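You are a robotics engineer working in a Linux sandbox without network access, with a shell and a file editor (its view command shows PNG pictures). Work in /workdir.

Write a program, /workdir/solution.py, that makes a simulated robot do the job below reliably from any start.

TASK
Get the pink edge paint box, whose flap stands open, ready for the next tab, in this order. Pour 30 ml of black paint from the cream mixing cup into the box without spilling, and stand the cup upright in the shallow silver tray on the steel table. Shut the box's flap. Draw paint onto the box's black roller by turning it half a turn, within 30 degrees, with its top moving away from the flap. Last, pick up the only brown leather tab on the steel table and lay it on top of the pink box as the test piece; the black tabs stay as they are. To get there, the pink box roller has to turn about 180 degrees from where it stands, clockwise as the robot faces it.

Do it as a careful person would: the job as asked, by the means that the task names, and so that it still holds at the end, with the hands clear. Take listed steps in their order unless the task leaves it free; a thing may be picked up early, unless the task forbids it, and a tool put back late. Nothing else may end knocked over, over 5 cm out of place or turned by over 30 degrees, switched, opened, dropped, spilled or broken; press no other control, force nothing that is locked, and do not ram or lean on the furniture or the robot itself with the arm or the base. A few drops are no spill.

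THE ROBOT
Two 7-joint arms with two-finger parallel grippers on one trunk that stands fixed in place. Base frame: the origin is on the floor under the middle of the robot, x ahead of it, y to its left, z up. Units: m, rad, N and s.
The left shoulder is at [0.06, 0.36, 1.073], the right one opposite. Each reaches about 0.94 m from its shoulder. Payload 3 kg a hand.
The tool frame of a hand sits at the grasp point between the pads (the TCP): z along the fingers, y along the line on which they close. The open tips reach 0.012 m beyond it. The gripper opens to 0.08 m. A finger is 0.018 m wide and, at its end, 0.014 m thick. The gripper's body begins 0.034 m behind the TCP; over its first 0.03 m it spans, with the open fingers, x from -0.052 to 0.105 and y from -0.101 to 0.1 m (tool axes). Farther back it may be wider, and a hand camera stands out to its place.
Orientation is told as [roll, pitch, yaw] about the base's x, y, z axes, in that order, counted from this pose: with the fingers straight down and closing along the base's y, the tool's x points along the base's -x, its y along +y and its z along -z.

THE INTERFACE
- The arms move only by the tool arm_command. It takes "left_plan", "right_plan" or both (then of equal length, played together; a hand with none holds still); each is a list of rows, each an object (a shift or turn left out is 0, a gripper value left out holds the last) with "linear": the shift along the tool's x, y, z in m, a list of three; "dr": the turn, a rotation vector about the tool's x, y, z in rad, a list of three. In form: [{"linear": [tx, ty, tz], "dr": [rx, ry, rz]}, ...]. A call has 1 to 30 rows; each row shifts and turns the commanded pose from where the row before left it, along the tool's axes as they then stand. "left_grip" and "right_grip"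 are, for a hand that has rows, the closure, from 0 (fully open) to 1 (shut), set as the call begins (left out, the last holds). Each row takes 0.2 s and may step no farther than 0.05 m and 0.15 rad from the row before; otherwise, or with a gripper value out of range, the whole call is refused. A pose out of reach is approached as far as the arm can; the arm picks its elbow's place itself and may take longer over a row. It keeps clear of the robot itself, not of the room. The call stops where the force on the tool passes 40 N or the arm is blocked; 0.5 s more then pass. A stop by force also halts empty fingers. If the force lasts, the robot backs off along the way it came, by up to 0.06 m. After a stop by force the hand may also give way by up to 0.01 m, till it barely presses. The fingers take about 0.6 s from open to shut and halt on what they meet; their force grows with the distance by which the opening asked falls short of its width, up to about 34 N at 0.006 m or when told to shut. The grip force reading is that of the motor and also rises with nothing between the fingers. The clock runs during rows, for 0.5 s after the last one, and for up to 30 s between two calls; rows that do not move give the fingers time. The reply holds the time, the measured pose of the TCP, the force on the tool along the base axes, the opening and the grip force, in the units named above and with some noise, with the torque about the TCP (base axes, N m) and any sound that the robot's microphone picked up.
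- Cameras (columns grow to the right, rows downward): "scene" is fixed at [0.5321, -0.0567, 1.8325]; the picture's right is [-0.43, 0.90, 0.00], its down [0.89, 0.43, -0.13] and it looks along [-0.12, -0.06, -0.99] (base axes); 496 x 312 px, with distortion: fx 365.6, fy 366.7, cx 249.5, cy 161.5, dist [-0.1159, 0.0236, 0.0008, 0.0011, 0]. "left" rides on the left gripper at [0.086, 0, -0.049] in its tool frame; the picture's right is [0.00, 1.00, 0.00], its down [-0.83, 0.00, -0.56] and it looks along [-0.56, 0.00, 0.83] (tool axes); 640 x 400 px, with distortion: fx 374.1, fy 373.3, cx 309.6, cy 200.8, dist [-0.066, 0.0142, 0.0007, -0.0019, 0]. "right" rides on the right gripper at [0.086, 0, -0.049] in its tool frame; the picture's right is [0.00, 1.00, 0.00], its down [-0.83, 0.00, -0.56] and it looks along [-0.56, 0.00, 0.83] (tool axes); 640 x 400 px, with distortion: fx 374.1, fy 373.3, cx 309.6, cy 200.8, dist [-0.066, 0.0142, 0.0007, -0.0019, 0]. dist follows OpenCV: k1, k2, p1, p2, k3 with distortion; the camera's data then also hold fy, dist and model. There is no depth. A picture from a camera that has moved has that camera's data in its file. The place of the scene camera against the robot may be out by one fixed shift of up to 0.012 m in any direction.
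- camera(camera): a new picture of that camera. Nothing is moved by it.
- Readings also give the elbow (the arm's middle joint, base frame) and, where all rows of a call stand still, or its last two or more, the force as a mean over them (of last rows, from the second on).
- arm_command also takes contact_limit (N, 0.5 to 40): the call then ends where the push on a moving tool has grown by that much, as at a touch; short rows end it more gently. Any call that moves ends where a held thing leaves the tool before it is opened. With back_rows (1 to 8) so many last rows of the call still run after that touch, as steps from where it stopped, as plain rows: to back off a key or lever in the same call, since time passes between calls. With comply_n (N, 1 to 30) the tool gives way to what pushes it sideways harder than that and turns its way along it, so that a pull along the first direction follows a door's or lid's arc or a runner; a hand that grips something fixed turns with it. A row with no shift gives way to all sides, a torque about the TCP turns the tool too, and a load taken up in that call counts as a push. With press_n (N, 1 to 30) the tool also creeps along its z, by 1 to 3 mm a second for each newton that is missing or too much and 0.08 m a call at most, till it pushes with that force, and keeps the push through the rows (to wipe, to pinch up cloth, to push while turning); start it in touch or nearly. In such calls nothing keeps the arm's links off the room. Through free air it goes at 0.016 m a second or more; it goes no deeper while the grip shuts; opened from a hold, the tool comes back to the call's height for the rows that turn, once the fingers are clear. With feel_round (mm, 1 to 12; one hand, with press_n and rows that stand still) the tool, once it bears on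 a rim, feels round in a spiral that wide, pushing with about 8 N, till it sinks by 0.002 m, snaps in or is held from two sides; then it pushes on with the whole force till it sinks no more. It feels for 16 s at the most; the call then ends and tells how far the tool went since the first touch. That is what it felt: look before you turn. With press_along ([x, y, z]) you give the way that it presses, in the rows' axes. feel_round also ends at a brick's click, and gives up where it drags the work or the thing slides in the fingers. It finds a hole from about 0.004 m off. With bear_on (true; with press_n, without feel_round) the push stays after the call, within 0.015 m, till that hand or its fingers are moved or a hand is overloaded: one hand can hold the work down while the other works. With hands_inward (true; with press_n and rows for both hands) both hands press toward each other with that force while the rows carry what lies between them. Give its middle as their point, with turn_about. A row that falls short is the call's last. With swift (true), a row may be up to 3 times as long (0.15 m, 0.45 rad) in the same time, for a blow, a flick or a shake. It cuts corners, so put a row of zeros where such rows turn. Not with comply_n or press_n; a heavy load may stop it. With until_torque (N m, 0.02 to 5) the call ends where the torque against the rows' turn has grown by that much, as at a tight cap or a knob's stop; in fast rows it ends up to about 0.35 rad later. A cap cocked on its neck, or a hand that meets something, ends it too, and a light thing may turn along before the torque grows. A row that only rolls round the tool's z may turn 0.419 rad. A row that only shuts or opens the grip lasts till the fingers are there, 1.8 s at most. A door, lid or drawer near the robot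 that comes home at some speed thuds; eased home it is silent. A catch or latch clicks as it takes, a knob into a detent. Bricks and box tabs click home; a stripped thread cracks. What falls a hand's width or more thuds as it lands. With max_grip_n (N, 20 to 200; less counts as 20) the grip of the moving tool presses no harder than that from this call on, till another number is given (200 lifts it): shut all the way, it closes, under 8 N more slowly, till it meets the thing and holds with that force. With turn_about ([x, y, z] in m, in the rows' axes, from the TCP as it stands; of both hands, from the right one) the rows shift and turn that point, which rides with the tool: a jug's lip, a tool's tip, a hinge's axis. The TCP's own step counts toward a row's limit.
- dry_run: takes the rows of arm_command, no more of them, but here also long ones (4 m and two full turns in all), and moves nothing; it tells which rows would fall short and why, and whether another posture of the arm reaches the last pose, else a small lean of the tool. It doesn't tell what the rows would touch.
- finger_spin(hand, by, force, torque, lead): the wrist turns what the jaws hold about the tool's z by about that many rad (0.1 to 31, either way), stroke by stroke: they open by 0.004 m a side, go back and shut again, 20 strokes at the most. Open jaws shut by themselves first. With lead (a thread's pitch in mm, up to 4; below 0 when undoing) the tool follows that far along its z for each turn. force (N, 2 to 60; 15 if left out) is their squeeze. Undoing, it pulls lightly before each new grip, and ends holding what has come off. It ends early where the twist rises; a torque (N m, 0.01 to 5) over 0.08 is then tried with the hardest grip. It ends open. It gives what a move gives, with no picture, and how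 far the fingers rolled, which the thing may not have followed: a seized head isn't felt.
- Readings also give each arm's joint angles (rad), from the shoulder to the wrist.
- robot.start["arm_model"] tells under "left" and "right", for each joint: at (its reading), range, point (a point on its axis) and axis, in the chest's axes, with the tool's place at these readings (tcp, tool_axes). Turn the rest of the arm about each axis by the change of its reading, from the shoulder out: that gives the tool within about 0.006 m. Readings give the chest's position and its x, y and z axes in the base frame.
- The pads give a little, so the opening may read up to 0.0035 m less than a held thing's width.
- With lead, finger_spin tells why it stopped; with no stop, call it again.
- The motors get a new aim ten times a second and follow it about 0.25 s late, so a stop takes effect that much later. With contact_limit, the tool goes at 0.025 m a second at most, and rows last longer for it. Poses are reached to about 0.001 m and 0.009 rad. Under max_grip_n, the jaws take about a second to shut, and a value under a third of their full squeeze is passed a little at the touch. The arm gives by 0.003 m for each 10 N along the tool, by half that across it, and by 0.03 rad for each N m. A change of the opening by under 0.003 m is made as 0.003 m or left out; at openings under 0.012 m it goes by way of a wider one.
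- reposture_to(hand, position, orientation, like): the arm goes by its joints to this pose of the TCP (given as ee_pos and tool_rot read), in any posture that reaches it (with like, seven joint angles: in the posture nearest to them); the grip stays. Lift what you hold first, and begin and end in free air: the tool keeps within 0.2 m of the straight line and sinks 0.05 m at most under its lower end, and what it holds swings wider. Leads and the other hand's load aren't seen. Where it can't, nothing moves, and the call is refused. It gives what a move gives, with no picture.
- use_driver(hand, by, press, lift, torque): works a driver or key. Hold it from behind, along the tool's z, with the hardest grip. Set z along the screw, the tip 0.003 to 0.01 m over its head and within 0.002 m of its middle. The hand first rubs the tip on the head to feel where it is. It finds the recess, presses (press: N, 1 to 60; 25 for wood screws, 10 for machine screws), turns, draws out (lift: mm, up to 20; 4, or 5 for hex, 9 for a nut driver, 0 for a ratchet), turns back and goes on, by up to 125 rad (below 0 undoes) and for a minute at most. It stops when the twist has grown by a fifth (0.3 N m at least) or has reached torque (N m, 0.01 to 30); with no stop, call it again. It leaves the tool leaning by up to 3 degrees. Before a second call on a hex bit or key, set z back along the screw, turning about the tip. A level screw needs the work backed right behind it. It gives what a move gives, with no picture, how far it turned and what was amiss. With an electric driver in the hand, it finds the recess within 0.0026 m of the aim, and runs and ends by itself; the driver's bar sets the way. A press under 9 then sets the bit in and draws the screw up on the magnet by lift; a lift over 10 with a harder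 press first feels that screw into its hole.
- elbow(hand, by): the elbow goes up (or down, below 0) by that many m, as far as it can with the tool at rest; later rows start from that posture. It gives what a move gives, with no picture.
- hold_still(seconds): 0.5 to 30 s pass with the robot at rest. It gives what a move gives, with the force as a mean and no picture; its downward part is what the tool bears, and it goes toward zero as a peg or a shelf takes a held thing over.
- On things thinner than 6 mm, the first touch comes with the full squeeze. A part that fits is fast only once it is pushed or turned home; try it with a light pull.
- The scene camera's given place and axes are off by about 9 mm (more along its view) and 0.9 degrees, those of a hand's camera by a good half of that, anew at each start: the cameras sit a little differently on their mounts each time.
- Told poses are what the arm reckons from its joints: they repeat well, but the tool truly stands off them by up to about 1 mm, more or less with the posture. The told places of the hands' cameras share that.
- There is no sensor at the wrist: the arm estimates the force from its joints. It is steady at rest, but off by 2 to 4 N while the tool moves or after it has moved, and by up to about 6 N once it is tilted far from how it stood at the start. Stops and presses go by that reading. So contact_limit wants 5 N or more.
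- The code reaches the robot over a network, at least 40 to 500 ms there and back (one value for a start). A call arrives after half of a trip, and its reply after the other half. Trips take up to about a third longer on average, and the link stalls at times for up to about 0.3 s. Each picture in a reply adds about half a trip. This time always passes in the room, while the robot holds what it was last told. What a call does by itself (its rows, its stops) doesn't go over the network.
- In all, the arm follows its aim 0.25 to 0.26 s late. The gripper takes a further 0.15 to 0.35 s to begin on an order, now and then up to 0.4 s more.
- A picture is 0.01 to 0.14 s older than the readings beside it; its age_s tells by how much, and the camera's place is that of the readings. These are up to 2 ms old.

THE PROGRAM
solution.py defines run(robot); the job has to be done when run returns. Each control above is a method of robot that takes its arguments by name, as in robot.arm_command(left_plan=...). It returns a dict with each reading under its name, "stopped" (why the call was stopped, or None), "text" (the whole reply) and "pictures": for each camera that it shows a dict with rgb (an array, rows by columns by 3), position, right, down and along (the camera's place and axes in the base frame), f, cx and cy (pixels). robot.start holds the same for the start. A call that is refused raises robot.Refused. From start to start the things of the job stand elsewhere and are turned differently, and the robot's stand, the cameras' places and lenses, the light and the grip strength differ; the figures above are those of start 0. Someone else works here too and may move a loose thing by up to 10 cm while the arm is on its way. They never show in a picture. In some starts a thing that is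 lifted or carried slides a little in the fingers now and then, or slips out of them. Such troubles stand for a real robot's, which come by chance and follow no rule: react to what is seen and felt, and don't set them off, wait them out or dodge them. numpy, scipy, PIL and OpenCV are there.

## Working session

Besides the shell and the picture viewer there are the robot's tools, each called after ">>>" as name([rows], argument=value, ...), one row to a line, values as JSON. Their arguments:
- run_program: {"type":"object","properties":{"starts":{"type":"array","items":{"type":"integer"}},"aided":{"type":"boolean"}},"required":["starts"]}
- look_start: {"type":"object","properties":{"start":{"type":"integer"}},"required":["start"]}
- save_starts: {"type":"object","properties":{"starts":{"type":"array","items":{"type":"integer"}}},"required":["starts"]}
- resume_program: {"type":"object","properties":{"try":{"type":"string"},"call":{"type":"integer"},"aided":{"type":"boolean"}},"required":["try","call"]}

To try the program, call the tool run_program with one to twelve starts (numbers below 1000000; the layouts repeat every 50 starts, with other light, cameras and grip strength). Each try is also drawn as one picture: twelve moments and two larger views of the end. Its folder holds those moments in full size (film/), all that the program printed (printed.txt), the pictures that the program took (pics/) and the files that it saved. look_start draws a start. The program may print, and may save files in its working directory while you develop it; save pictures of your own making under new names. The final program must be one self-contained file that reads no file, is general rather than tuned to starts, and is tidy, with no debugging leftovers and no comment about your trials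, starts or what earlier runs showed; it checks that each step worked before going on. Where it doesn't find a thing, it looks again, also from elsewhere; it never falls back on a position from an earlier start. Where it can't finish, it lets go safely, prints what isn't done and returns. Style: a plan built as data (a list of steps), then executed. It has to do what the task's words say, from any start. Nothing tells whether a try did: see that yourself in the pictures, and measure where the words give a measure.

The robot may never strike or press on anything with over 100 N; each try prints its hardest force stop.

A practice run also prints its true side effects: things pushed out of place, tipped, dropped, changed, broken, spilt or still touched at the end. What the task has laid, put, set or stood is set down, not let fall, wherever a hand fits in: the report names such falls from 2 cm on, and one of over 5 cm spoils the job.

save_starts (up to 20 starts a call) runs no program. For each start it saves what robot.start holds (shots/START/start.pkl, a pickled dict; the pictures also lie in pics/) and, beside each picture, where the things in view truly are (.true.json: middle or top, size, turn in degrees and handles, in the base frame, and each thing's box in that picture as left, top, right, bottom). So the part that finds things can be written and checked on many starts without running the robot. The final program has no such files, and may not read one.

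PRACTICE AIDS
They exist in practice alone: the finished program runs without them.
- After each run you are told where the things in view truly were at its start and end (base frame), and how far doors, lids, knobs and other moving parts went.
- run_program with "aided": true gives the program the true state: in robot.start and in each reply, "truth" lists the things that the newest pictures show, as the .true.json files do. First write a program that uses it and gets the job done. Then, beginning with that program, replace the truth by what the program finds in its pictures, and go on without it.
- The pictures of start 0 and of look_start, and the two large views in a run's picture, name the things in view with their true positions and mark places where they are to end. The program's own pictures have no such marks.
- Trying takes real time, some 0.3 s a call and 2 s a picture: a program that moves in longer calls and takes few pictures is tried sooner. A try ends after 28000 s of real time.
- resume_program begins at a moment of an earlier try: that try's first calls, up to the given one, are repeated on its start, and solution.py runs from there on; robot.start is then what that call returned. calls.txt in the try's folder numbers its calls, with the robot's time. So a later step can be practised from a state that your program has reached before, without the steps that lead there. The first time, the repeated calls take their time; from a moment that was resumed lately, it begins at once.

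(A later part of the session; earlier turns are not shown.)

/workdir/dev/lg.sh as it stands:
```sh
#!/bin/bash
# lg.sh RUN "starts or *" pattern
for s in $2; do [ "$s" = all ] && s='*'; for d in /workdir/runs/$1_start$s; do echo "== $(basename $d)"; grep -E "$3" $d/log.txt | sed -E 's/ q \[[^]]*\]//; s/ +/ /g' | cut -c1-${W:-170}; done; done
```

```bash
cd /workdir && W=130 dev/lg.sh 025 all "^  tab |^  pinch|^  free|^  lay|^  laid|^  roller|^  pressed|UNW|MISS None"
```

```text
== 025_start16
 pressed -0.0003 [1.4, 0.6, 2.6]
 roller met 0.8249 rolled 42.9 TRUE 46.6
 pressed -0.0001 [0.7, 0.0, 2.9]
 roller met 0.825 rolled 86.2 TRUE 92.5
 pressed -0.0002 [0.7, -1.4, 2.8]
 roller met 0.8251 rolled 129.6 TRUE 136.3
 pressed -0.0003 [1.2, -2.1, 4.8]
 roller met 0.825 rolled 172.3 TRUE 181.8
 tab [0.5962 0.2414 0.752 ] 159 TRUE err [0.2 1.4 1. ] yaw 160.0 tilt 0
 free top 0.7524 shift [ 0.035 -0.035 0. ] TRUE err [ 28.5 -27. 1. ] yaw 161.0 tilt 0
 tab [0.6031 0.2337 0.752 ] 160 TRUE err [0.1 0.7 1. ] yaw 161.0 tilt 0
 free top 0.7521 shift [ 0.035 -0.035 0. ] TRUE err [ 27.4 -24.7 1. ] yaw 165.0 tilt 0
 tab [0.6112 0.2239 0.752 ] 165 TRUE err [0.2 0.9 1. ] yaw 165.0 tilt 0
 pinch tips 0.7501 lying [ 0.2 -0.4] seat 4.3 opening 0.0304 TRUE err [-0.9 -2.9 -3.9] yaw 165.0 tilt 0
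 laying at [ 0.4137 -0.1114 0.8201] opening 0.0304
 laid TRUE err [0.2 1.4 1. ] yaw 176.0 tilt 0
== 025_start18
 pressed -0.0003 [0.6, 0.4, 2.5]
 roller met 0.8251 rolled 45.0 TRUE 43.2
 pressed -0.0002 [-0.1, 0.5, 2.2]
 roller met 0.8251 rolled 87.6 TRUE 90.2
 pressed -0.0003 [-0.4, 0.7, 3.0]
 roller met 0.8252 rolled 131.8 TRUE 135.6
 pressed -0.0002 [0.6, 0.1, 3.0]
 roller met 0.8251 rolled 176.8 TRUE 181.8
 tab [0.2792 0.3326 0.752 ] 95 TRUE err [0.2 0.6 1. ] yaw 95.0 tilt 0
 free top 0.7521 shift [ 0.048 -0.013 0. ] TRUE err [ 48.5 -12.4 1. ] yaw 97.0 tilt 0
 tab [0.2791 0.3326 0.752 ] 96 TRUE err [0.1 0.6 1. ] yaw 97.0 tilt 0
 free top 0.7520 shift [0.05 0. 0. ] TRUE err [50.1 0.6 1. ] yaw 96.0 tilt 0
 tab [0.2789 0.3324 0.752 ] 96 TRUE err [-0.1 0.4 1. ] yaw 96.0 tilt 0
 free top 0.7520 shift [0.05 0. 0. ] TRUE err [48.9 0.4 1. ] yaw 97.0 tilt 0
 tab [0.2799 0.3327 0.752 ] 96 TRUE err [-0.1 0.7 1. ] yaw 97.0 tilt 0
 free top 0.7518 shift [0.05 0. 0. ] TRUE err [49.9 0.7 1. ] yaw 98.0 tilt 0
 tab [0.2802 0.3325 0.752 ] 98 TRUE err [0.2 0.5 1. ] yaw 98.0 tilt 0
 tab [0.2802 0.3326 0.752 ] 98 TRUE err [0.2 0.6 1. ] yaw 98.0 tilt 0
 free top 0.7518 shift [ 0.048 -0.013 0. ] TRUE err [ 47.4 -12.4 1. ] yaw 95.0 tilt 0
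 tab [0.2809 0.333 0.752 ] 95 TRUE err [-0.1 1. 1. ] yaw 95.0 tilt 0
 free top 0.7520 shift [ 0.048 -0.013 0. ] TRUE err [ 47.2 -11. 1. ] yaw 97.0 tilt 0
 tab [0.2823 0.3318 0.752 ] 97 TRUE err [0.3 0.8 1. ] yaw 97.0 tilt 0
 free top 0.7522 shift [ 0.048 -0.013 0. ] TRUE err [ 48.6 -12.1 1. ] yaw 98.0 tilt 0
 tab [0.2824 0.3319 0.752 ] 98 TRUE err [0.4 0.9 1. ] yaw 98.0 tilt 0
 free top 0.7520 shift [ 0.048 -0.013 0. ] TRUE err [ 46.7 -11.1 1. ] yaw 100.0 tilt 0
 tab [0.2835 0.3311 0.752 ] 100 TRUE err [-0.5 1.1 1. ] yaw 100.0 tilt 0
 tab [0.2836 0.3312 0.752 ] 100 TRUE err [-0.4 1.2 1. ] yaw 100.0 tilt 0
 free top 0.7521 shift [ 0.048 -0.013 0. ] TRUE err [ 46.9 -11.8 1. ] yaw 100.0 tilt 0
 tab [0.2852 0.3302 0.752 ] 101 TRUE err [0.2 0.2 1. ] yaw 100.0 tilt 0
 free top 0.7521 shift [ 0.043 -0.025 0. ] TRUE err [ 42.5 -23.8 1. ] yaw 101.0 tilt 0
 tab [0.2858 0.3298 0.752 ] 101 TRUE err [-0.2 0.8 1. ] yaw 101.0 tilt 0
 free top 0.7522 shift [ 0.043 -0.025 0. ] TRUE err [ 40.1 -22.2 1. ] yaw 99.0 tilt 0
 tab [0.2891 0.3281 0.752 ] 99 TRUE err [0.1 1.1 1. ] yaw 99.0 tilt 0
 free top 0.7523 shift [ 0.043 -0.025 0. ] TRUE err [ 41.4 -23.9 1. ] yaw 97.0 tilt 0
 tab [0.2902 0.3273 0.752 ] 97 TRUE err [-0.8 0.3 1. ] yaw 97.0 tilt 0
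 tab [0.2905 0.3275 0.752 ] 97 TRUE err [-0.5 0.5 1. ] yaw 97.0 tilt 0
 free top 0.7521 shift [ 0.043 -0.025 0. ] TRUE err [ 41.8 -23.5 1. ] yaw 97.0 tilt 0
 tab [0.2916 0.3271 0.752 ] 97 TRUE err [-0.4 1.1 1. ] yaw 97.0 tilt 0
 free top 0.7521 shift [ 0.035 -0.035 0. ] TRUE err [ 27.9 -26.3 1. ] yaw 97.0 tilt 0
 tab [0.2992 0.319 0.752 ] 97 TRUE err [0.2 1. 1. ] yaw 97.0 tilt 0
 free top 0.7520 shift [ 0.035 -0.035 0. ] TRUE err [ 34.5 -31.3 1. ] yaw 102.0 tilt 0
 tab [0.2993 0.3161 0.752 ] 102 TRUE err [-0.7 1.1 1. ] yaw 102.0 tilt 0
 free top 0.7522 shift [ 0.035 -0.035 0. ] TRUE err [ 33.7 -33.2 1. ] yaw 101.0 tilt 0
 tab [0.301 0.315 0.752] 101 TRUE err [0. 1. 1.] yaw 101.0 tilt 0
 tab [0.3008 0.3148 0.752 ] 101 TRUE err [-0.2 0.8 1. ] yaw 101.0 tilt 0
 free top 0.7521 shift [ 0.034 -0.009 0. ] TRUE err [31.6 -7.3 1. ] yaw 101.0 tilt 0
 tab [0.303 0.3142 0.752 ] 100 TRUE err [0. 1.2 1. ] yaw 101.0 tilt 0
 free top 0.7521 shift [0.035 0. 0. ] TRUE err [33. 1.2 1. ] yaw 101.0 tilt 0
 tab [0.3049 0.314 0.752 ] 101 TRUE err [-0.1 1. 1. ] yaw 101.0 tilt 0
 free top 0.7522 shift [0.035 0. 0. ] TRUE err [31.9 0. 1. ] yaw 99.0 tilt 0
 tab [0.3075 0.3145 0.752 ] 98 TRUE err [-0.5 0.5 1. ] yaw 99.0 tilt 0
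 free top 0.7522 shift [0.035 0. 0. ] TRUE err [34.5 0.5 1. ] yaw 99.0 tilt 0
 tab [0.3078 0.3142 0.752 ] 99 TRUE err [-0.2 0.2 1. ] yaw 99.0 tilt 0
== 025_start44
 pressed -0.0001 [-1.0, -0.1, 5.8]
 roller met 0.8252 rolled 44.8 TRUE 48.0
 pressed -0.0002 [0.1, -0.3, 3.4]
 roller met 0.8251 rolled 89.7 TRUE 95.8
 pressed -0.0003 [-0.5, -0.5, 3.8]
 roller met 0.8249 rolled 134.1 TRUE 140.6
 pressed -0.0003 [1.1, -0.5, 4.6]
 roller met 0.8249 rolled 177.1 TRUE 188.6
 tab [0.3192 0.2516 0.752 ] 100 TRUE err [-0.8 0.6 1. ] yaw -80.0 tilt 0
 pinch tips 0.7501 lying [0.8 1.1] seat -3.1 opening 0.0301 TRUE err [ 3. 0.8 -3.8] yaw -80.0 tilt 8
 tab [0.3191 0.2515 0.752 ] 100 TRUE err [-0.9 0.5 1. ] yaw -80.0 tilt 0
 pinch tips 0.7504 lying [0.2 0.2] seat -3.1 opening 0.0301 TRUE err [ 3.3 0.9 -3.5] yaw -80.0 tilt 8
 tab [0.3194 0.2515 0.752 ] 100 TRUE err [-0.6 0.5 1. ] yaw -80.0 tilt 0
 pinch tips 0.7502 lying [0.6 0.6] seat -0.0 opening 0.0304 TRUE err [ 3.2 1. -3.7] yaw -80.0 tilt 1
 tab [0.3194 0.2518 0.752 ] 100 TRUE err [-0.6 0.8 1. ] yaw -80.0 tilt 0
 pinch tips 0.7503 lying [0.5 0.2] seat -2.9 opening 0.03 TRUE err [ 3.4 0.3 -3.8] yaw -80.0 tilt 9
 tab [0.3193 0.2516 0.752 ] 100 TRUE err [-0.7 0.6 1. ] yaw -80.0 tilt 0
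 pinch tips 0.7511 lying [0.5 0.5] seat 0.1 opening 0.0303 TRUE err [ 3. 0.8 -2.6] yaw -80.0 tilt 4
 tab [0.3191 0.2518 0.752 ] 100 TRUE err [-0.9 0.8 1. ] yaw -80.0 tilt 0
 pinch tips 0.7502 lying [ 0.3 -0. ] seat -2.2 opening 0.03 TRUE err [ 3.4 1.2 -3.7] yaw -80.0 tilt 9
 tab [0.3192 0.2514 0.752 ] 100 TRUE err [-0.8 0.4 1. ] yaw -80.0 tilt 0
 pinch tips 0.7507 lying [0.7 0.4] seat -2.7 opening 0.0301 TRUE err [ 2.9 0.4 -3.5] yaw -80.0 tilt 8
 tab [0.3192 0.2513 0.752 ] 100 TRUE err [-0.8 0.3 1. ] yaw -80.0 tilt 0
 pinch tips 0.7504 lying [ 0.3 -0. ] seat -2.2 opening 0.03 TRUE err [ 3.4 1.1 -4.7] yaw -79.0 tilt 8
 tab [0.3188 0.2514 0.752 ] 101 TRUE err [-1.2 0.4 1. ] yaw -79.0 tilt 0
 pinch tips 0.7503 lying [-0.2 0.1] seat -2.6 opening 0.0304 TRUE err [ 3.1 1.1 -2.6] yaw -79.0 tilt 2
 tab [0.3178 0.2517 0.752 ] 100 TRUE err [-1.2 0.7 1. ] yaw -79.0 tilt 0
 pinch tips 0.7501 lying [0.3 0.3] seat -2.7 opening 0.0301 TRUE err [ 3. 1.1 -3.8] yaw -79.0 tilt 8
 tab [0.3179 0.2517 0.752 ] 101 TRUE err [-1.1 0.7 1. ] yaw -79.0 tilt 0
 pinch tips 0.7505 lying [0.5 0.2] seat -3.0 opening 0.0301 TRUE err [ 2.8 1.2 -3.5] yaw -79.0 tilt 8
 tab [0.318 0.2518 0.752 ] 101 TRUE err [-1. 0.8 1. ] yaw -79.0 tilt 0
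 pinch tips 0.7505 lying [0.6 0.3] seat -2.8 opening 0.0303 TRUE err [ 3.8 0.3 -2.7] yaw -79.0 tilt 4
 tab [0.3179 0.252 0.752 ] 101 TRUE err [-1.1 1. 1. ] yaw -79.0 tilt 0
 pinch tips 0.7504 lying [0.6 0.6] seat -0.1 opening 0.0304 TRUE err [ 2.6 1. -0.6] yaw -79.0 tilt 0
 laying at [ 0.2628 -0.1611 0.8204] opening 0.0304
 laid TRUE err [-0.1 1. 1. ] yaw 175.0 tilt 0
== 025_start9
 pressed -0.0002 [0.1, 0.4, 3.2]
 roller met 0.8258 rolled 44.6 TRUE 49.3
 pressed -0.0002 [0.1, 1.2, 3.0]
 roller met 0.8257 rolled 88.6 TRUE 95.1
 pressed -0.0002 [0.0, 0.8, 2.5]
 roller met 0.8255 rolled 131.4 TRUE 140.8
 pressed -0.0002 [0.6, 1.0, 2.9]
 roller met 0.8257 rolled 175.4 TRUE 185.7
 tab [0.4981 0.3503 0.752 ] 129 TRUE err [0.1 0.3 1. ] yaw 128.0 tilt 0
 pinch tips 0.7507 lying [-0.3 -0.6] seat 1.1 opening 0.0298 TRUE err [ 4. 2. -4.3] yaw 128.0 tilt 6
 tab [0.4971 0.3518 0.752 ] 129 TRUE err [0.1 0.8 1. ] yaw 128.0 tilt 0
 pinch tips 0.7507 lying [-0.4 -0.7] seat -5.3 opening 0.0301 TRUE err [ 3.5 2.5 -2.3] yaw 129.0 tilt 1
 tab [0.4965 0.3519 0.752 ] 129 TRUE err [-0.5 -0.1 1. ] yaw 129.0 tilt 0
 pinch tips 0.7505 lying [ 0. -0.3] seat 0.1 opening 0.0301 TRUE err [ 2.8 2.2 -2.3] yaw 129.0 tilt 0
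 tab [0.4966 0.3522 0.752 ] 129 TRUE err [-0.4 0.2 1. ] yaw 129.0 tilt 0
 pinch tips 0.7507 lying [-0.3 -0.6] seat 2.5 opening 0.0301 TRUE err [ 3. 2.2 -3.3] yaw 129.0 tilt 1
 tab [0.4965 0.3525 0.752 ] 129 TRUE err [-0.5 0.5 1. ] yaw 129.0 tilt 0
 pinch tips 0.7505 lying [-0.3 -0.3] seat 3.7 opening 0.0304 TRUE err [ 3.5 2.3 -4.5] yaw 130.0 tilt 2
 laying at [ 0.4644 -0.1118 0.8204] opening 0.0304
 laid TRUE err [0.3 0.3 1. ] yaw -4.0 tilt 0
```

```bash
cd /workdir && wc -l src/* && cat src/10_head.py src/70_tab.py
```

```text
   72 src/10_head.py
  117 src/20_cam.py
  141 src/30_box.py
  120 src/35_cup.py
   50 src/40_things.py
  129 src/50_arm.py
  422 src/60_job.py
  219 src/70_tab.py
   49 src/90_run.py
 1319 total
"""Ready the edge paint box: pour, stand the cup in the tray, shut the flap, turn the roller, lay the tab."""
import itertools
import math
from dataclasses import dataclass, replace

import cv2
import numpy as np
from scipy.ndimage import gaussian_filter, gaussian_filter1d, map_coordinates
from scipy.optimize import brentq, least_squares
from scipy.spatial.transform import Rotation

UP = np.array([0.0, 0.0, 1.0])

# The robot. Lengths are in m and named angles in degrees.
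FINGERS_DOWN = np.diag([-1.0, 1.0, -1.0])
SHOULDER = {"left": np.array([0.06, 0.36, 1.073]), "right": np.array([0.06, -0.36, 1.073])}
CAMERA_AT = np.array([0.086, 0.0, -0.049])
CAMERA_ALONG = np.array([-0.5623, 0.0, 0.827])
HAND_LENGTH, WRIST_OFFSET = 0.21, 0.088
EASY_STRETCH = (0.24, 0.68)
TIP = 0.012
HALF_FINGER = 0.009
FULL_OPENING = 0.08
TOUCH = 5.0
MOUNT_DOUBT = np.array([0.004, 0.004, 0.008, 0.01, 0.01, 0.01])

# The sizes of the things. On the box, u runs along the hinge and v from the roller to the fill opening.
TABLE = 0.75
BOX_TOP = 0.808
HINGE = np.array([0.0, 0.011, 0.001])
FLAP_OPEN = 115.0
ROLLER_V = -0.030
ROLLER_RADIUS = 0.0187
CUP_HEIGHT = 0.09
CUP_RADIUS = 0.036
CUP_WALL = 0.0015
CUP_FLOOR = 0.002
CUP_TAPER = 0.008 / CUP_HEIGHT
TRAY_SIZE = (0.18, 0.13)
TRAY_RIM = TABLE + 0.016
TAB_SIZE = (0.031, 0.016)
TAB_THICKNESS = 0.002

# The job.
DOSE = 30.0
ROLLER_TURN = 180.0


class Trouble(Exception):
    """A step did not work."""


def turn(vector):
    return Rotation.from_rotvec(vector).as_matrix()


def heading(degrees):
    return np.array([math.cos(math.radians(degrees)), math.sin(math.radians(degrees)), 0.0])


def bearing(vector):
    return math.degrees(math.atan2(vector[1], vector[0]))


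def wrap(degrees, period=360.0):
    return (degrees + period / 2) % period - period / 2


def hand_axes(azimuth, lean):
    """Tool axes with the hand's camera toward `azimuth` and the fingers leaning that way by `lean`."""
    return turn(UP * math.radians(azimuth - 180)) @ FINGERS_DOWN @ turn([0, math.radians(lean), 0])

# ---------------------------------------------------------------- the tab

TAB_V = 0.033
TAB_OPEN, TAB_PINCH = 0.042, 0.025
TAB_AHEAD = 0.004
FIRM_SEAT = 0.0025
LEAST_REACH = 0.26


def look_for_tab(job):
    arm = job.left
    sweep = [job.box.top + [ahead, aside, 0] for ahead, aside in ((0.08, 0.36), (0.08, 0.12), (0.3, 0.36), (0.3, 0.12))]
    for place in ([job.tab.middle] if job.tab else []) + sweep:
        middle = np.array([max(place[0], 0.36), place[1], TABLE + TAB_THICKNESS])
        arm.rise_to(0.9)
        arm.roam(arm.viewpoint(middle, 0.4, 170, 30))
        tabs = brown_tabs(arm.look(), middle, 0.35, 0.001)
        if tabs:
            return tabs[0]
    raise Trouble("the brown tab is not to be seen")


def reach_to(place):
    return np.linalg.norm((place - SHOULDER["left"])[:2])


def easy_azimuth(place):
    return bearing(place - SHOULDER["left"]) + 135


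def sight_tab(job):
    """Measure the tab from close by, following it if it has been moved. Returns the picture."""
    arm = job.left
    for _ in range(4):
        tab = job.tab or look_for_tab(job)
        arm.rise_to(tab.middle[2] + 0.08)
        arm.roam(arm.viewpoint(tab.middle, 0.2, (tab_azimuths(job, tab) or [180.0])[0], 20))
        view = arm.look()
        seen = brown_tabs(view, tab.middle, 0.12)
        job.tab = seen[0] if seen else look_for_tab(job)
        if seen and np.linalg.norm(job.tab.middle - tab.middle) < 0.02:
            #DBG
            LOG(f"  tab {job.tab.middle.round(4)} {job.tab.yaw:.0f} {TRUE(job, 'leather tab', job.tab.middle)}")
            #END
            return view
    raise Trouble("the tab does not stay in its place")


def beside_box(job, place, azimuth):
    """Whether the gripper's body keeps off the box, with the fingertips on the table there."""
    body = place + block((-0.062, 0.11), (-0.106, 0.106), [0.0]) @ hand_axes(azimuth, 0.0).T
    box = job.box.place(block((-0.056, 0.056), (-0.066, 0.066), [0.0]))
    return cv2.intersectConvexConvex(*(cv2.convexHull(np.float32(1000 * p[:, :2])) for p in (body, box)))[0] <= 0


def tab_azimuths(job, tab):
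    """The azimuths, the handiest first, at which the fingers can close on the tab's two ends."""
    easy = easy_azimuth(tab.middle)
    swings = sorted((wrap(tab.yaw + side - easy) for side in (90, -90)), key=abs)
    return [easy + swing for swing in swings
            if abs(swing) < 145 and reach_to(tab.middle) > LEAST_REACH and beside_box(job, tab.middle, easy + swing)]


def feel_down(arm, place, azimuth, lean, **options):
    """Lower the fingertips toward a place until they meet something. Returns their height then."""
    def over(above):
        return place + above * UP - TIP * hand_axes(azimuth, lean)[:, 2], azimuth, lean

    arm.reach(over(0.075), **options)
    met = arm.go(over(0.003), contact_limit=TOUCH + 2) or arm.go(over(-0.006), speed=0.004, contact_limit=TOUCH)
    if not met:
        raise Trouble("the fingers met nothing")
    return arm.measured()[0][2] - over(0.0)[0][2] + place[2] - HALF_FINGER * math.sin(math.radians(lean))


def free_way(job, view):
    """A short shift over bare table that takes the tab to where the fingers have room."""
    cell, half = 0.001, 0.1
    colours, seen, places = view.level_map(job.tab.middle, half, cell)
    edges = np.hypot(*np.gradient(np.log(gaussian_filter(colours.mean(-1), 1.0) + 20))) > 0.08
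    lengthwise = (places - job.tab.middle) @ turn(UP * math.radians(job.tab.yaw))
    own = (np.abs(lengthwise[..., :2]) < np.array(TAB_SIZE) / 2 + 0.004).all(-1)
    room = cell * cv2.distanceTransform((own | seen & ~edges).astype(np.uint8), cv2.DIST_L2, 5)

    def worth(shift):
        rooms = room[tuple(np.round((half + np.linspace(0, 1, 12) * shift[:2, None]) / cell).astype(int))]
        goal = job.tab.middle + shift
        return (5 * min(rooms.min() - min(rooms[0], 0.017), 0) + min(rooms[-1], 0.04) - 0.1 * np.linalg.norm(shift)
                + min(np.linalg.norm((goal - job.box.top)[:2]), 0.19) + min(reach_to(goal), LEAST_REACH + 0.02))

    return max((length * heading(way) for length in (0.02, 0.035, 0.05) for way in range(0, 360, 15)), key=worth)


def free_tab(job, view):
    """Draw a tab that the fingers cannot get round to a freer spot; one that lies on something only has its height noted."""
    arm, tab, shift = job.left, job.tab, free_way(job, view)
    easy, lean = easy_azimuth(tab.middle), 0.0
    azimuths = [easy + swing for swing in sorted(range(-140, 141, 5), key=abs)
                if all(beside_box(job, tab.middle + s, easy + swing) for s in (0, shift))]
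    if reach_to(tab.middle) <= LEAST_REACH:
        azimuths, lean = [easy + 45], 20.0
    if not azimuths:
        raise Trouble("the tab lies too near the box")
    top = feel_down(arm, tab.middle, azimuths[0], lean, opening=0.0)
    if top < TABLE + 2 * TAB_THICKNESS:
        arm.go(arm.raised(-0.0005), (arm.aim + shift - 0.0005 * UP, arm.azimuth, arm.lean), speed=0.02)
        job.tab = replace(tab, middle=tab.middle + shift)
    else:
        job.tab = replace(tab, middle=np.array([*tab.middle[:2], top + 0.001]))
    arm.go(arm.raised(0.01), speed=0.03)
    #DBG
    LOG(f"  free top {top:.4f} shift {shift.round(3)} {TRUE(job, 'leather tab', job.tab.middle)}")
    #END


def tab_edge(arm):
    """The heights over the fingertips of the tab's two ends, as told by the edge that faces the hand's camera."""
    view, (place, axes) = arm.look(), arm.measured()
    warmth = (view.rgb[..., 0] - view.rgb[..., 2]) / (view.rgb.sum(-1) + 30)
    heights, sides = np.arange(-0.004, 0.01, 0.0001), np.linspace(0.003, 0.007, 12)
    spots = block([TAB_AHEAD + TAB_SIZE[1] / 2], np.r_[-sides, sides], TIP - heights)
    profiles = map_coordinates(warmth, view.project(place + spots @ axes.T).T[::-1], order=1, mode="nearest")
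    steps = gaussian_filter1d(profiles.reshape(2, len(sides), -1).mean(1), 3, order=1, mode="nearest")
    halves = heights[steps.argmax(1)]
    return halves.mean() + (halves - halves.mean()) * TAB_SIZE[0] / 2 / sides.mean()


def holds_tab(job):
    return abs(job.left.read("opening") - TAB_SIZE[0]) < 0.003


def pick_up_tab(job):
    """Pinch the tab by its ends, and pinch it anew as long as it hangs at the very tips."""
    arm, blocked = job.left, 0
    for tries_left in reversed(range(14)):
        view = sight_tab(job)
        tab, azimuths = job.tab, tab_azimuths(job, job.tab)
        tips = azimuths and feel_down(arm, tab.middle - TAB_AHEAD * heading(azimuths[0]), azimuths[0], 0.0, opening=TAB_OPEN)
        if not azimuths or tips > tab.middle[2] - 0.0005:
            blocked += 1
            if blocked > 4:
                break
            free_tab(job, view)
            continue
        arm.go(arm.raised(0.0001))
        lying = tab_edge(arm)
        arm.wait(1.0, opening=TAB_PINCH, max_grip_n=200)
        seat = (tab_edge(arm) - lying).min()
        #DBG
        LOG(f"  pinch tips {tips:.4f} lying {(1000 * lying).round(1)} seat {1000 * seat:.1f} opening {arm.read('opening')} {TRUE(job, 'leather tab', arm.measured()[0] - TIP * UP)}")
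        #END
        if holds_tab(job) and (seat > FIRM_SEAT or tries_left < 2):
            arm.go(arm.raised(0.01), arm.raised(0.03), speed=0.04)
            if holds_tab(job):
                return
        arm.wait(0.6, opening=TAB_OPEN)
    raise Trouble("the tab cannot be taken")


def set_tab_down(arm, z):
    """Lower the held tab until the fingers meet a top at the height z, and let go of it."""
    if not arm.lower_to_touch(z + TIP - 0.005, speed=0.004):
        raise Trouble("nothing was met under the tab")
    #DBG
    LOG(f"  laying at {arm.aim.round(4)} opening {arm.read('opening')}")
    #END
    arm.go(arm.raised(0.0005))
    arm.wait(0.8, opening=TAB_OPEN)
    arm.go(arm.raised(0.015), speed=0.04)


def lay_tab(job):
    def over(v, z):
        return fingertips(job, arm, v, z, 90.0)

    arm = job.left
    if not holds_tab(job):
        pick_up_tab(job)
    arm.rise_to(BOX_TOP + TIP)
    arm.reach(over(0.15, arm.aim[2] - TIP - BOX_TOP), speed=0.15)
    if box_shift(job, job.right, 0.006) >= 0.006:
        hover_over_box(job, arm, TAB_V, 90.0, speed=0.12)
    else:
        arm.reach(over(0.11, 0.015), over(TAB_V, 0.015), speed=0.08)
    arm.reach(over(TAB_V, 0.005), speed=0.06)
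    if holds_tab(job):
        set_tab_down(arm, BOX_TOP)
    arm.go(over(TAB_V - 0.02, 0.08), speed=0.1)
    tabs = brown_tabs(arm.look(), job.box.at(0, TAB_V, TAB_THICKNESS), 0.05)
    #DBG
    LOG(f"  laid {tabs and TRUE(job, 'leather tab', tabs[0].middle)}")
    #END
    if not tabs:
        raise Trouble("the tab is not seen on the box")
    park(arm)


def let_go(job):
    """Put back what the hands hold, and take them clear."""
    def cup():
        job.right.rise_to(0.95, speed=0.08)
        job.right.go(carrying(job, job.cup_stood.rim + 0.11 * UP, CUP_AZIMUTH), speed=0.1, spin=10)
        set_cup_down(job, job.cup_stood.foot, CUP_AZIMUTH)

    def tab():
        azimuth = (tab_azimuths(job, job.tab) or [job.left.azimuth])[0]
        job.left.rise_to(BOX_TOP + 0.04)
        job.left.go(*[(job.tab.middle + above * UP, azimuth, 0.0) for above in (0.09, 0.03)], speed=0.1)
        set_tab_down(job.left, TABLE)

    for needed, action in ((job.cup_in_hand, cup), (job.tab and holds_tab(job), tab),
                           (True, lambda: park(job.right)), (True, lambda: park(job.left))):
        try:
            if needed:
                action()
        except (Trouble, job.robot.Refused) as trouble:
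            print(f"Trying to let go: {trouble}.")
```

```bash
cd /workdir && cat src/50_arm.py src/90_run.py dev/x_tab.py dev/build.py dev/lg.sh
```

```text
# ---------------------------------------------------------------- arms

class Arm:
    """One arm. A pose is (TCP position, azimuth, lean), as in hand_axes; the azimuth does not wrap."""

    def __init__(self, robot, side):
        self.robot, self.side = robot, side
        self.reading = robot.start
        self.mount = np.zeros(6)
        self.aim, self.aim_axes = self.measured()
        self.azimuth, self.lean = 180.0, 0.0
        self.take_angles()

    def read(self, name):
        return self.reading[f"{self.side}_{name}"]

    def measured(self):
        return np.array(self.read("ee_pos")), Rotation.from_euler("xyz", self.read("tool_rot")).as_matrix() @ FINGERS_DOWN

    def take_angles(self):
        ahead = np.cross(UP, self.aim_axes[:, 1])
        self.azimuth += wrap(bearing(ahead) - self.azimuth)
        self.lean = math.degrees(math.atan2(self.aim_axes[:, 2] @ ahead, -self.aim_axes[2, 2]))

    @property
    def pose(self):
        return self.aim.copy(), self.azimuth, self.lean

    def rows(self, poses, speed, spin):
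        """Rows from the commanded pose through `poses`, at most `speed` m/s and `spin` degrees/s."""
        rows, place, axes, before = [], self.aim, self.aim_axes, self.pose
        for pose in poses:
            swing = math.hypot(pose[1] - before[1], pose[2] - before[2])
            count = max(1, math.ceil(5 * max(np.linalg.norm(pose[0] - before[0]) / speed, swing / spin)))
            for share in np.arange(1, count + 1) / count:
                to, azimuth, lean = (a + share * (b - a) for a, b in zip(before, pose))
                to_axes = hand_axes(azimuth, lean)
                rows.append({"linear": (axes.T @ (to - place)).tolist(),
                             "dr": Rotation.from_matrix(axes.T @ to_axes).as_rotvec().tolist()})
                place, axes = to, to_axes
            before = pose
        return rows

    def go(self, *poses, speed=0.2, spin=35.0, opening=None, **options):
        """Move through the poses; returns why the move was stopped, or None."""
        rows = self.rows(poses, speed, spin)
        if opening is not None:
            options[f"{self.side}_grip"] = 1 - opening / FULL_OPENING
        calls = math.ceil(len(rows) / 30)
        for part in np.array_split(np.arange(len(rows)), calls):
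            self.reading = self.robot.arm_command(**{f"{self.side}_plan": [rows[i] for i in part]}, **options)
            if self.reading["stopped"]:
                break
        goal, self.azimuth, self.lean = poses[-1]
        goal_axes = hand_axes(self.azimuth, self.lean)
        place, axes = self.measured()
        twist = Rotation.from_matrix(goal_axes.T @ axes).as_rotvec()
        self.arrived = not self.reading["stopped"] and np.linalg.norm(place - goal) < 0.006 and np.linalg.norm(twist) < 0.03
        #DBG
        LOG(f"{self.side[0]} t={self.reading['time']} {goal.round(4)} az {self.azimuth:.0f} ln {self.lean:.1f} err {(1000*(place-goal)).round(1)} {np.degrees(np.linalg.norm(twist)):.1f} F {self.read('contact_force')} op {self.read('opening')} q {np.round(self.read('joint angles'),2)} {'' if self.arrived else 'MISS ' + str(self.reading['stopped'])[:90]}")
        #END
        trust = 0.4 if self.arrived else 1.0
        self.aim, self.aim_axes = goal + trust * (place - goal), goal_axes @ turn(trust * twist)
        if not self.arrived:
            self.take_angles()
        return self.reading["stopped"]

    def reach(self, *poses, **options):
        """Move through the poses, and insist on arriving."""
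        stopped = self.go(*poses, **options)
        if not self.arrived and not stopped:
            stopped = self.go(poses[-1], **options)
        if not self.arrived:
            raise Trouble(f"the {self.side} hand did not get there ({stopped or 'out of reach'})")

    def raised(self, by):
        return self.aim + by * UP, self.azimuth, self.lean

    def rise_to(self, z, **options):
        if self.aim[2] < z:
            self.go(self.raised(z - self.aim[2]), **options)

    def wait(self, seconds, **options):
        self.go(*[self.pose] * round(5 * seconds), **options)

    def lower_to_touch(self, z, speed=0.015):
        """Go down, to z at the most. Returns the height at which something was met, or None."""
        met = self.go(self.raised(z - self.aim[2]), speed=speed, contact_limit=TOUCH)
        return self.measured()[0][2] if met else None

    def viewpoint(self, target, distance, azimuth, lean, aside=0.0):
        """The pose from which the hand's camera looks from that far at `target`, or `aside` of it."""
        return target - hand_axes(azimuth, lean) @ (CAMERA_ALONG * distance + CAMERA_AT - [0, aside, 0]), azimuth, lean

    def stretch(self, pose):
        """The way from the shoulder to the wrist at a pose."""
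        along = hand_axes(*pose[1:])[:, 2]
        way = pose[0] - HAND_LENGTH * along - SHOULDER[self.side]
        sideways = way - along * (way @ along)
        return way - WRIST_OFFSET * sideways / np.linalg.norm(sideways)

    def roam(self, pose):
        """Take the empty hand through free air to a pose, or as near as the arm gets with ease."""
        way = self.stretch(pose)
        length = np.linalg.norm(way)
        pose = (pose[0] + way * [1, 1, 0] * (np.clip(length, *EASY_STRETCH) - length) * length / (way[:2] @ way[:2]), *pose[1:])
        if not self.go(pose) and not self.arrived:
            self.unwind(pose)

    def unwind(self, pose):
        """Go by the joints, in an easy posture, to over a pose, and down to it."""
        place, azimuth, lean = np.array([*pose[0][:2], max(pose[0][2], 1.05)]), *pose[1:]
        turned = Rotation.from_matrix(hand_axes(azimuth, lean) @ FINGERS_DOWN).as_euler("xyz")
        swing = bearing(place - SHOULDER[self.side])
        like = [math.radians(abs(swing)), 0.0, 0.0, 2.0, 0.0, 1.2, 0.0]
        #DBG
        LOG("  UNWIND")
        #END
        self.reading = self.robot.reposture_to(hand=self.side, position=place.tolist(), orientation=turned.tolist(), like=like)
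        self.aim, self.aim_axes = self.measured()
        self.azimuth = azimuth
        self.take_angles()
        self.go(pose)

    def look(self):
        return View(self.robot.camera(camera=self.side)["pictures"][self.side], self.mount)


# ---------------------------------------------------------------- the plan

PLAN = [
    ("find the box with the left hand's camera", survey_left, 3),
    ("find the box with the right hand's camera", survey_right, 3),
    ("pick up the cup", pick_up_cup, 4),
    ("pour 30 ml into the box", pour, 2),
    ("stand the cup in the tray", stand_cup_in_tray, 3),
    ("shut the flap", shut_flap, 3),
    ("turn the roller half a turn", turn_roller, 2),
    ("lay the brown tab on the box", lay_tab, 5),
]


def run(robot):
    job = Job(robot)
    for number, (title, step, tries) in enumerate(PLAN):
        for _ in range(tries):
            try:
                #DBG
                LOG("STEP", title)
                #END
                step(job)
                break
            except (Trouble, robot.Refused) as trouble:
                print(f"Trying to {title}: {trouble}.")
        else:
            let_go(job)
            print("Not done: " + "; ".join(title for title, _, _ in PLAN[number:]) + ".")
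            return
    print("Done.")
#DBG


def TRUE(job, name, place=None):
    readings = sorted([job.left.reading, job.right.reading], key=lambda r: r["time"])
    things = [t for t in readings[-1].get("truth") or [] if t["name"] == name]
    if not things:
        return ""
    if place is None:
        return f"TRUE {things[0].get('now')}"
    t = min(things, key=lambda t: np.linalg.norm(np.array(t["centre"]) - place))
    return f"TRUE err {(1000 * (place - t['centre'])).round(1)} yaw {t.get('yaw')} tilt {t.get('tilt')}"


def LOG(*words):
    with open("log.txt", "a") as f:
        print(*words, file=f)
#END
PLAN = [PLAN[0], PLAN[1], ("watch", lambda job: watch_box(job, job.right), 1), PLAN[5], PLAN[6], PLAN[7]]
import sys,re,glob
# usage: build.py [final | extra-run-file]
arg=sys.argv[1] if len(sys.argv)>1 else ''
s=''.join(open(f).read() for f in sorted(glob.glob('/workdir/src/*.py')))
if arg=='final':
    s=re.sub(r'[ ]*#DBG\n.*?#END\n','',s,flags=re.S)
else:
    s=s.replace('UP = np.array([0.0, 0.0, 1.0])','np.set_printoptions(suppress=True, linewidth=200)\nUP = np.array([0.0, 0.0, 1.0])',1)
    if arg and arg!='lib': s+='\n\n'+open(arg).read()
if arg=='lib': s+='\nLOG = print\n'
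s=re.sub(r'\n{4,}','\n\n\n',s).rstrip()+'\n'
open('/workdir/dev/lib.py' if arg=='lib' else '/workdir/solution.py','w').write(s)
compile(s,'solution.py','exec')
#!/bin/bash
# lg.sh RUN "starts or *" pattern
for s in $2; do [ "$s" = all ] && s='*'; for d in /workdir/runs/$1_start$s; do echo "== $(basename $d)"; grep -E "$3" $d/log.txt | sed -E 's/ q \[[^]]*\]//; s/ +/ /g' | cut -c1-${W:-170}; done; done
```

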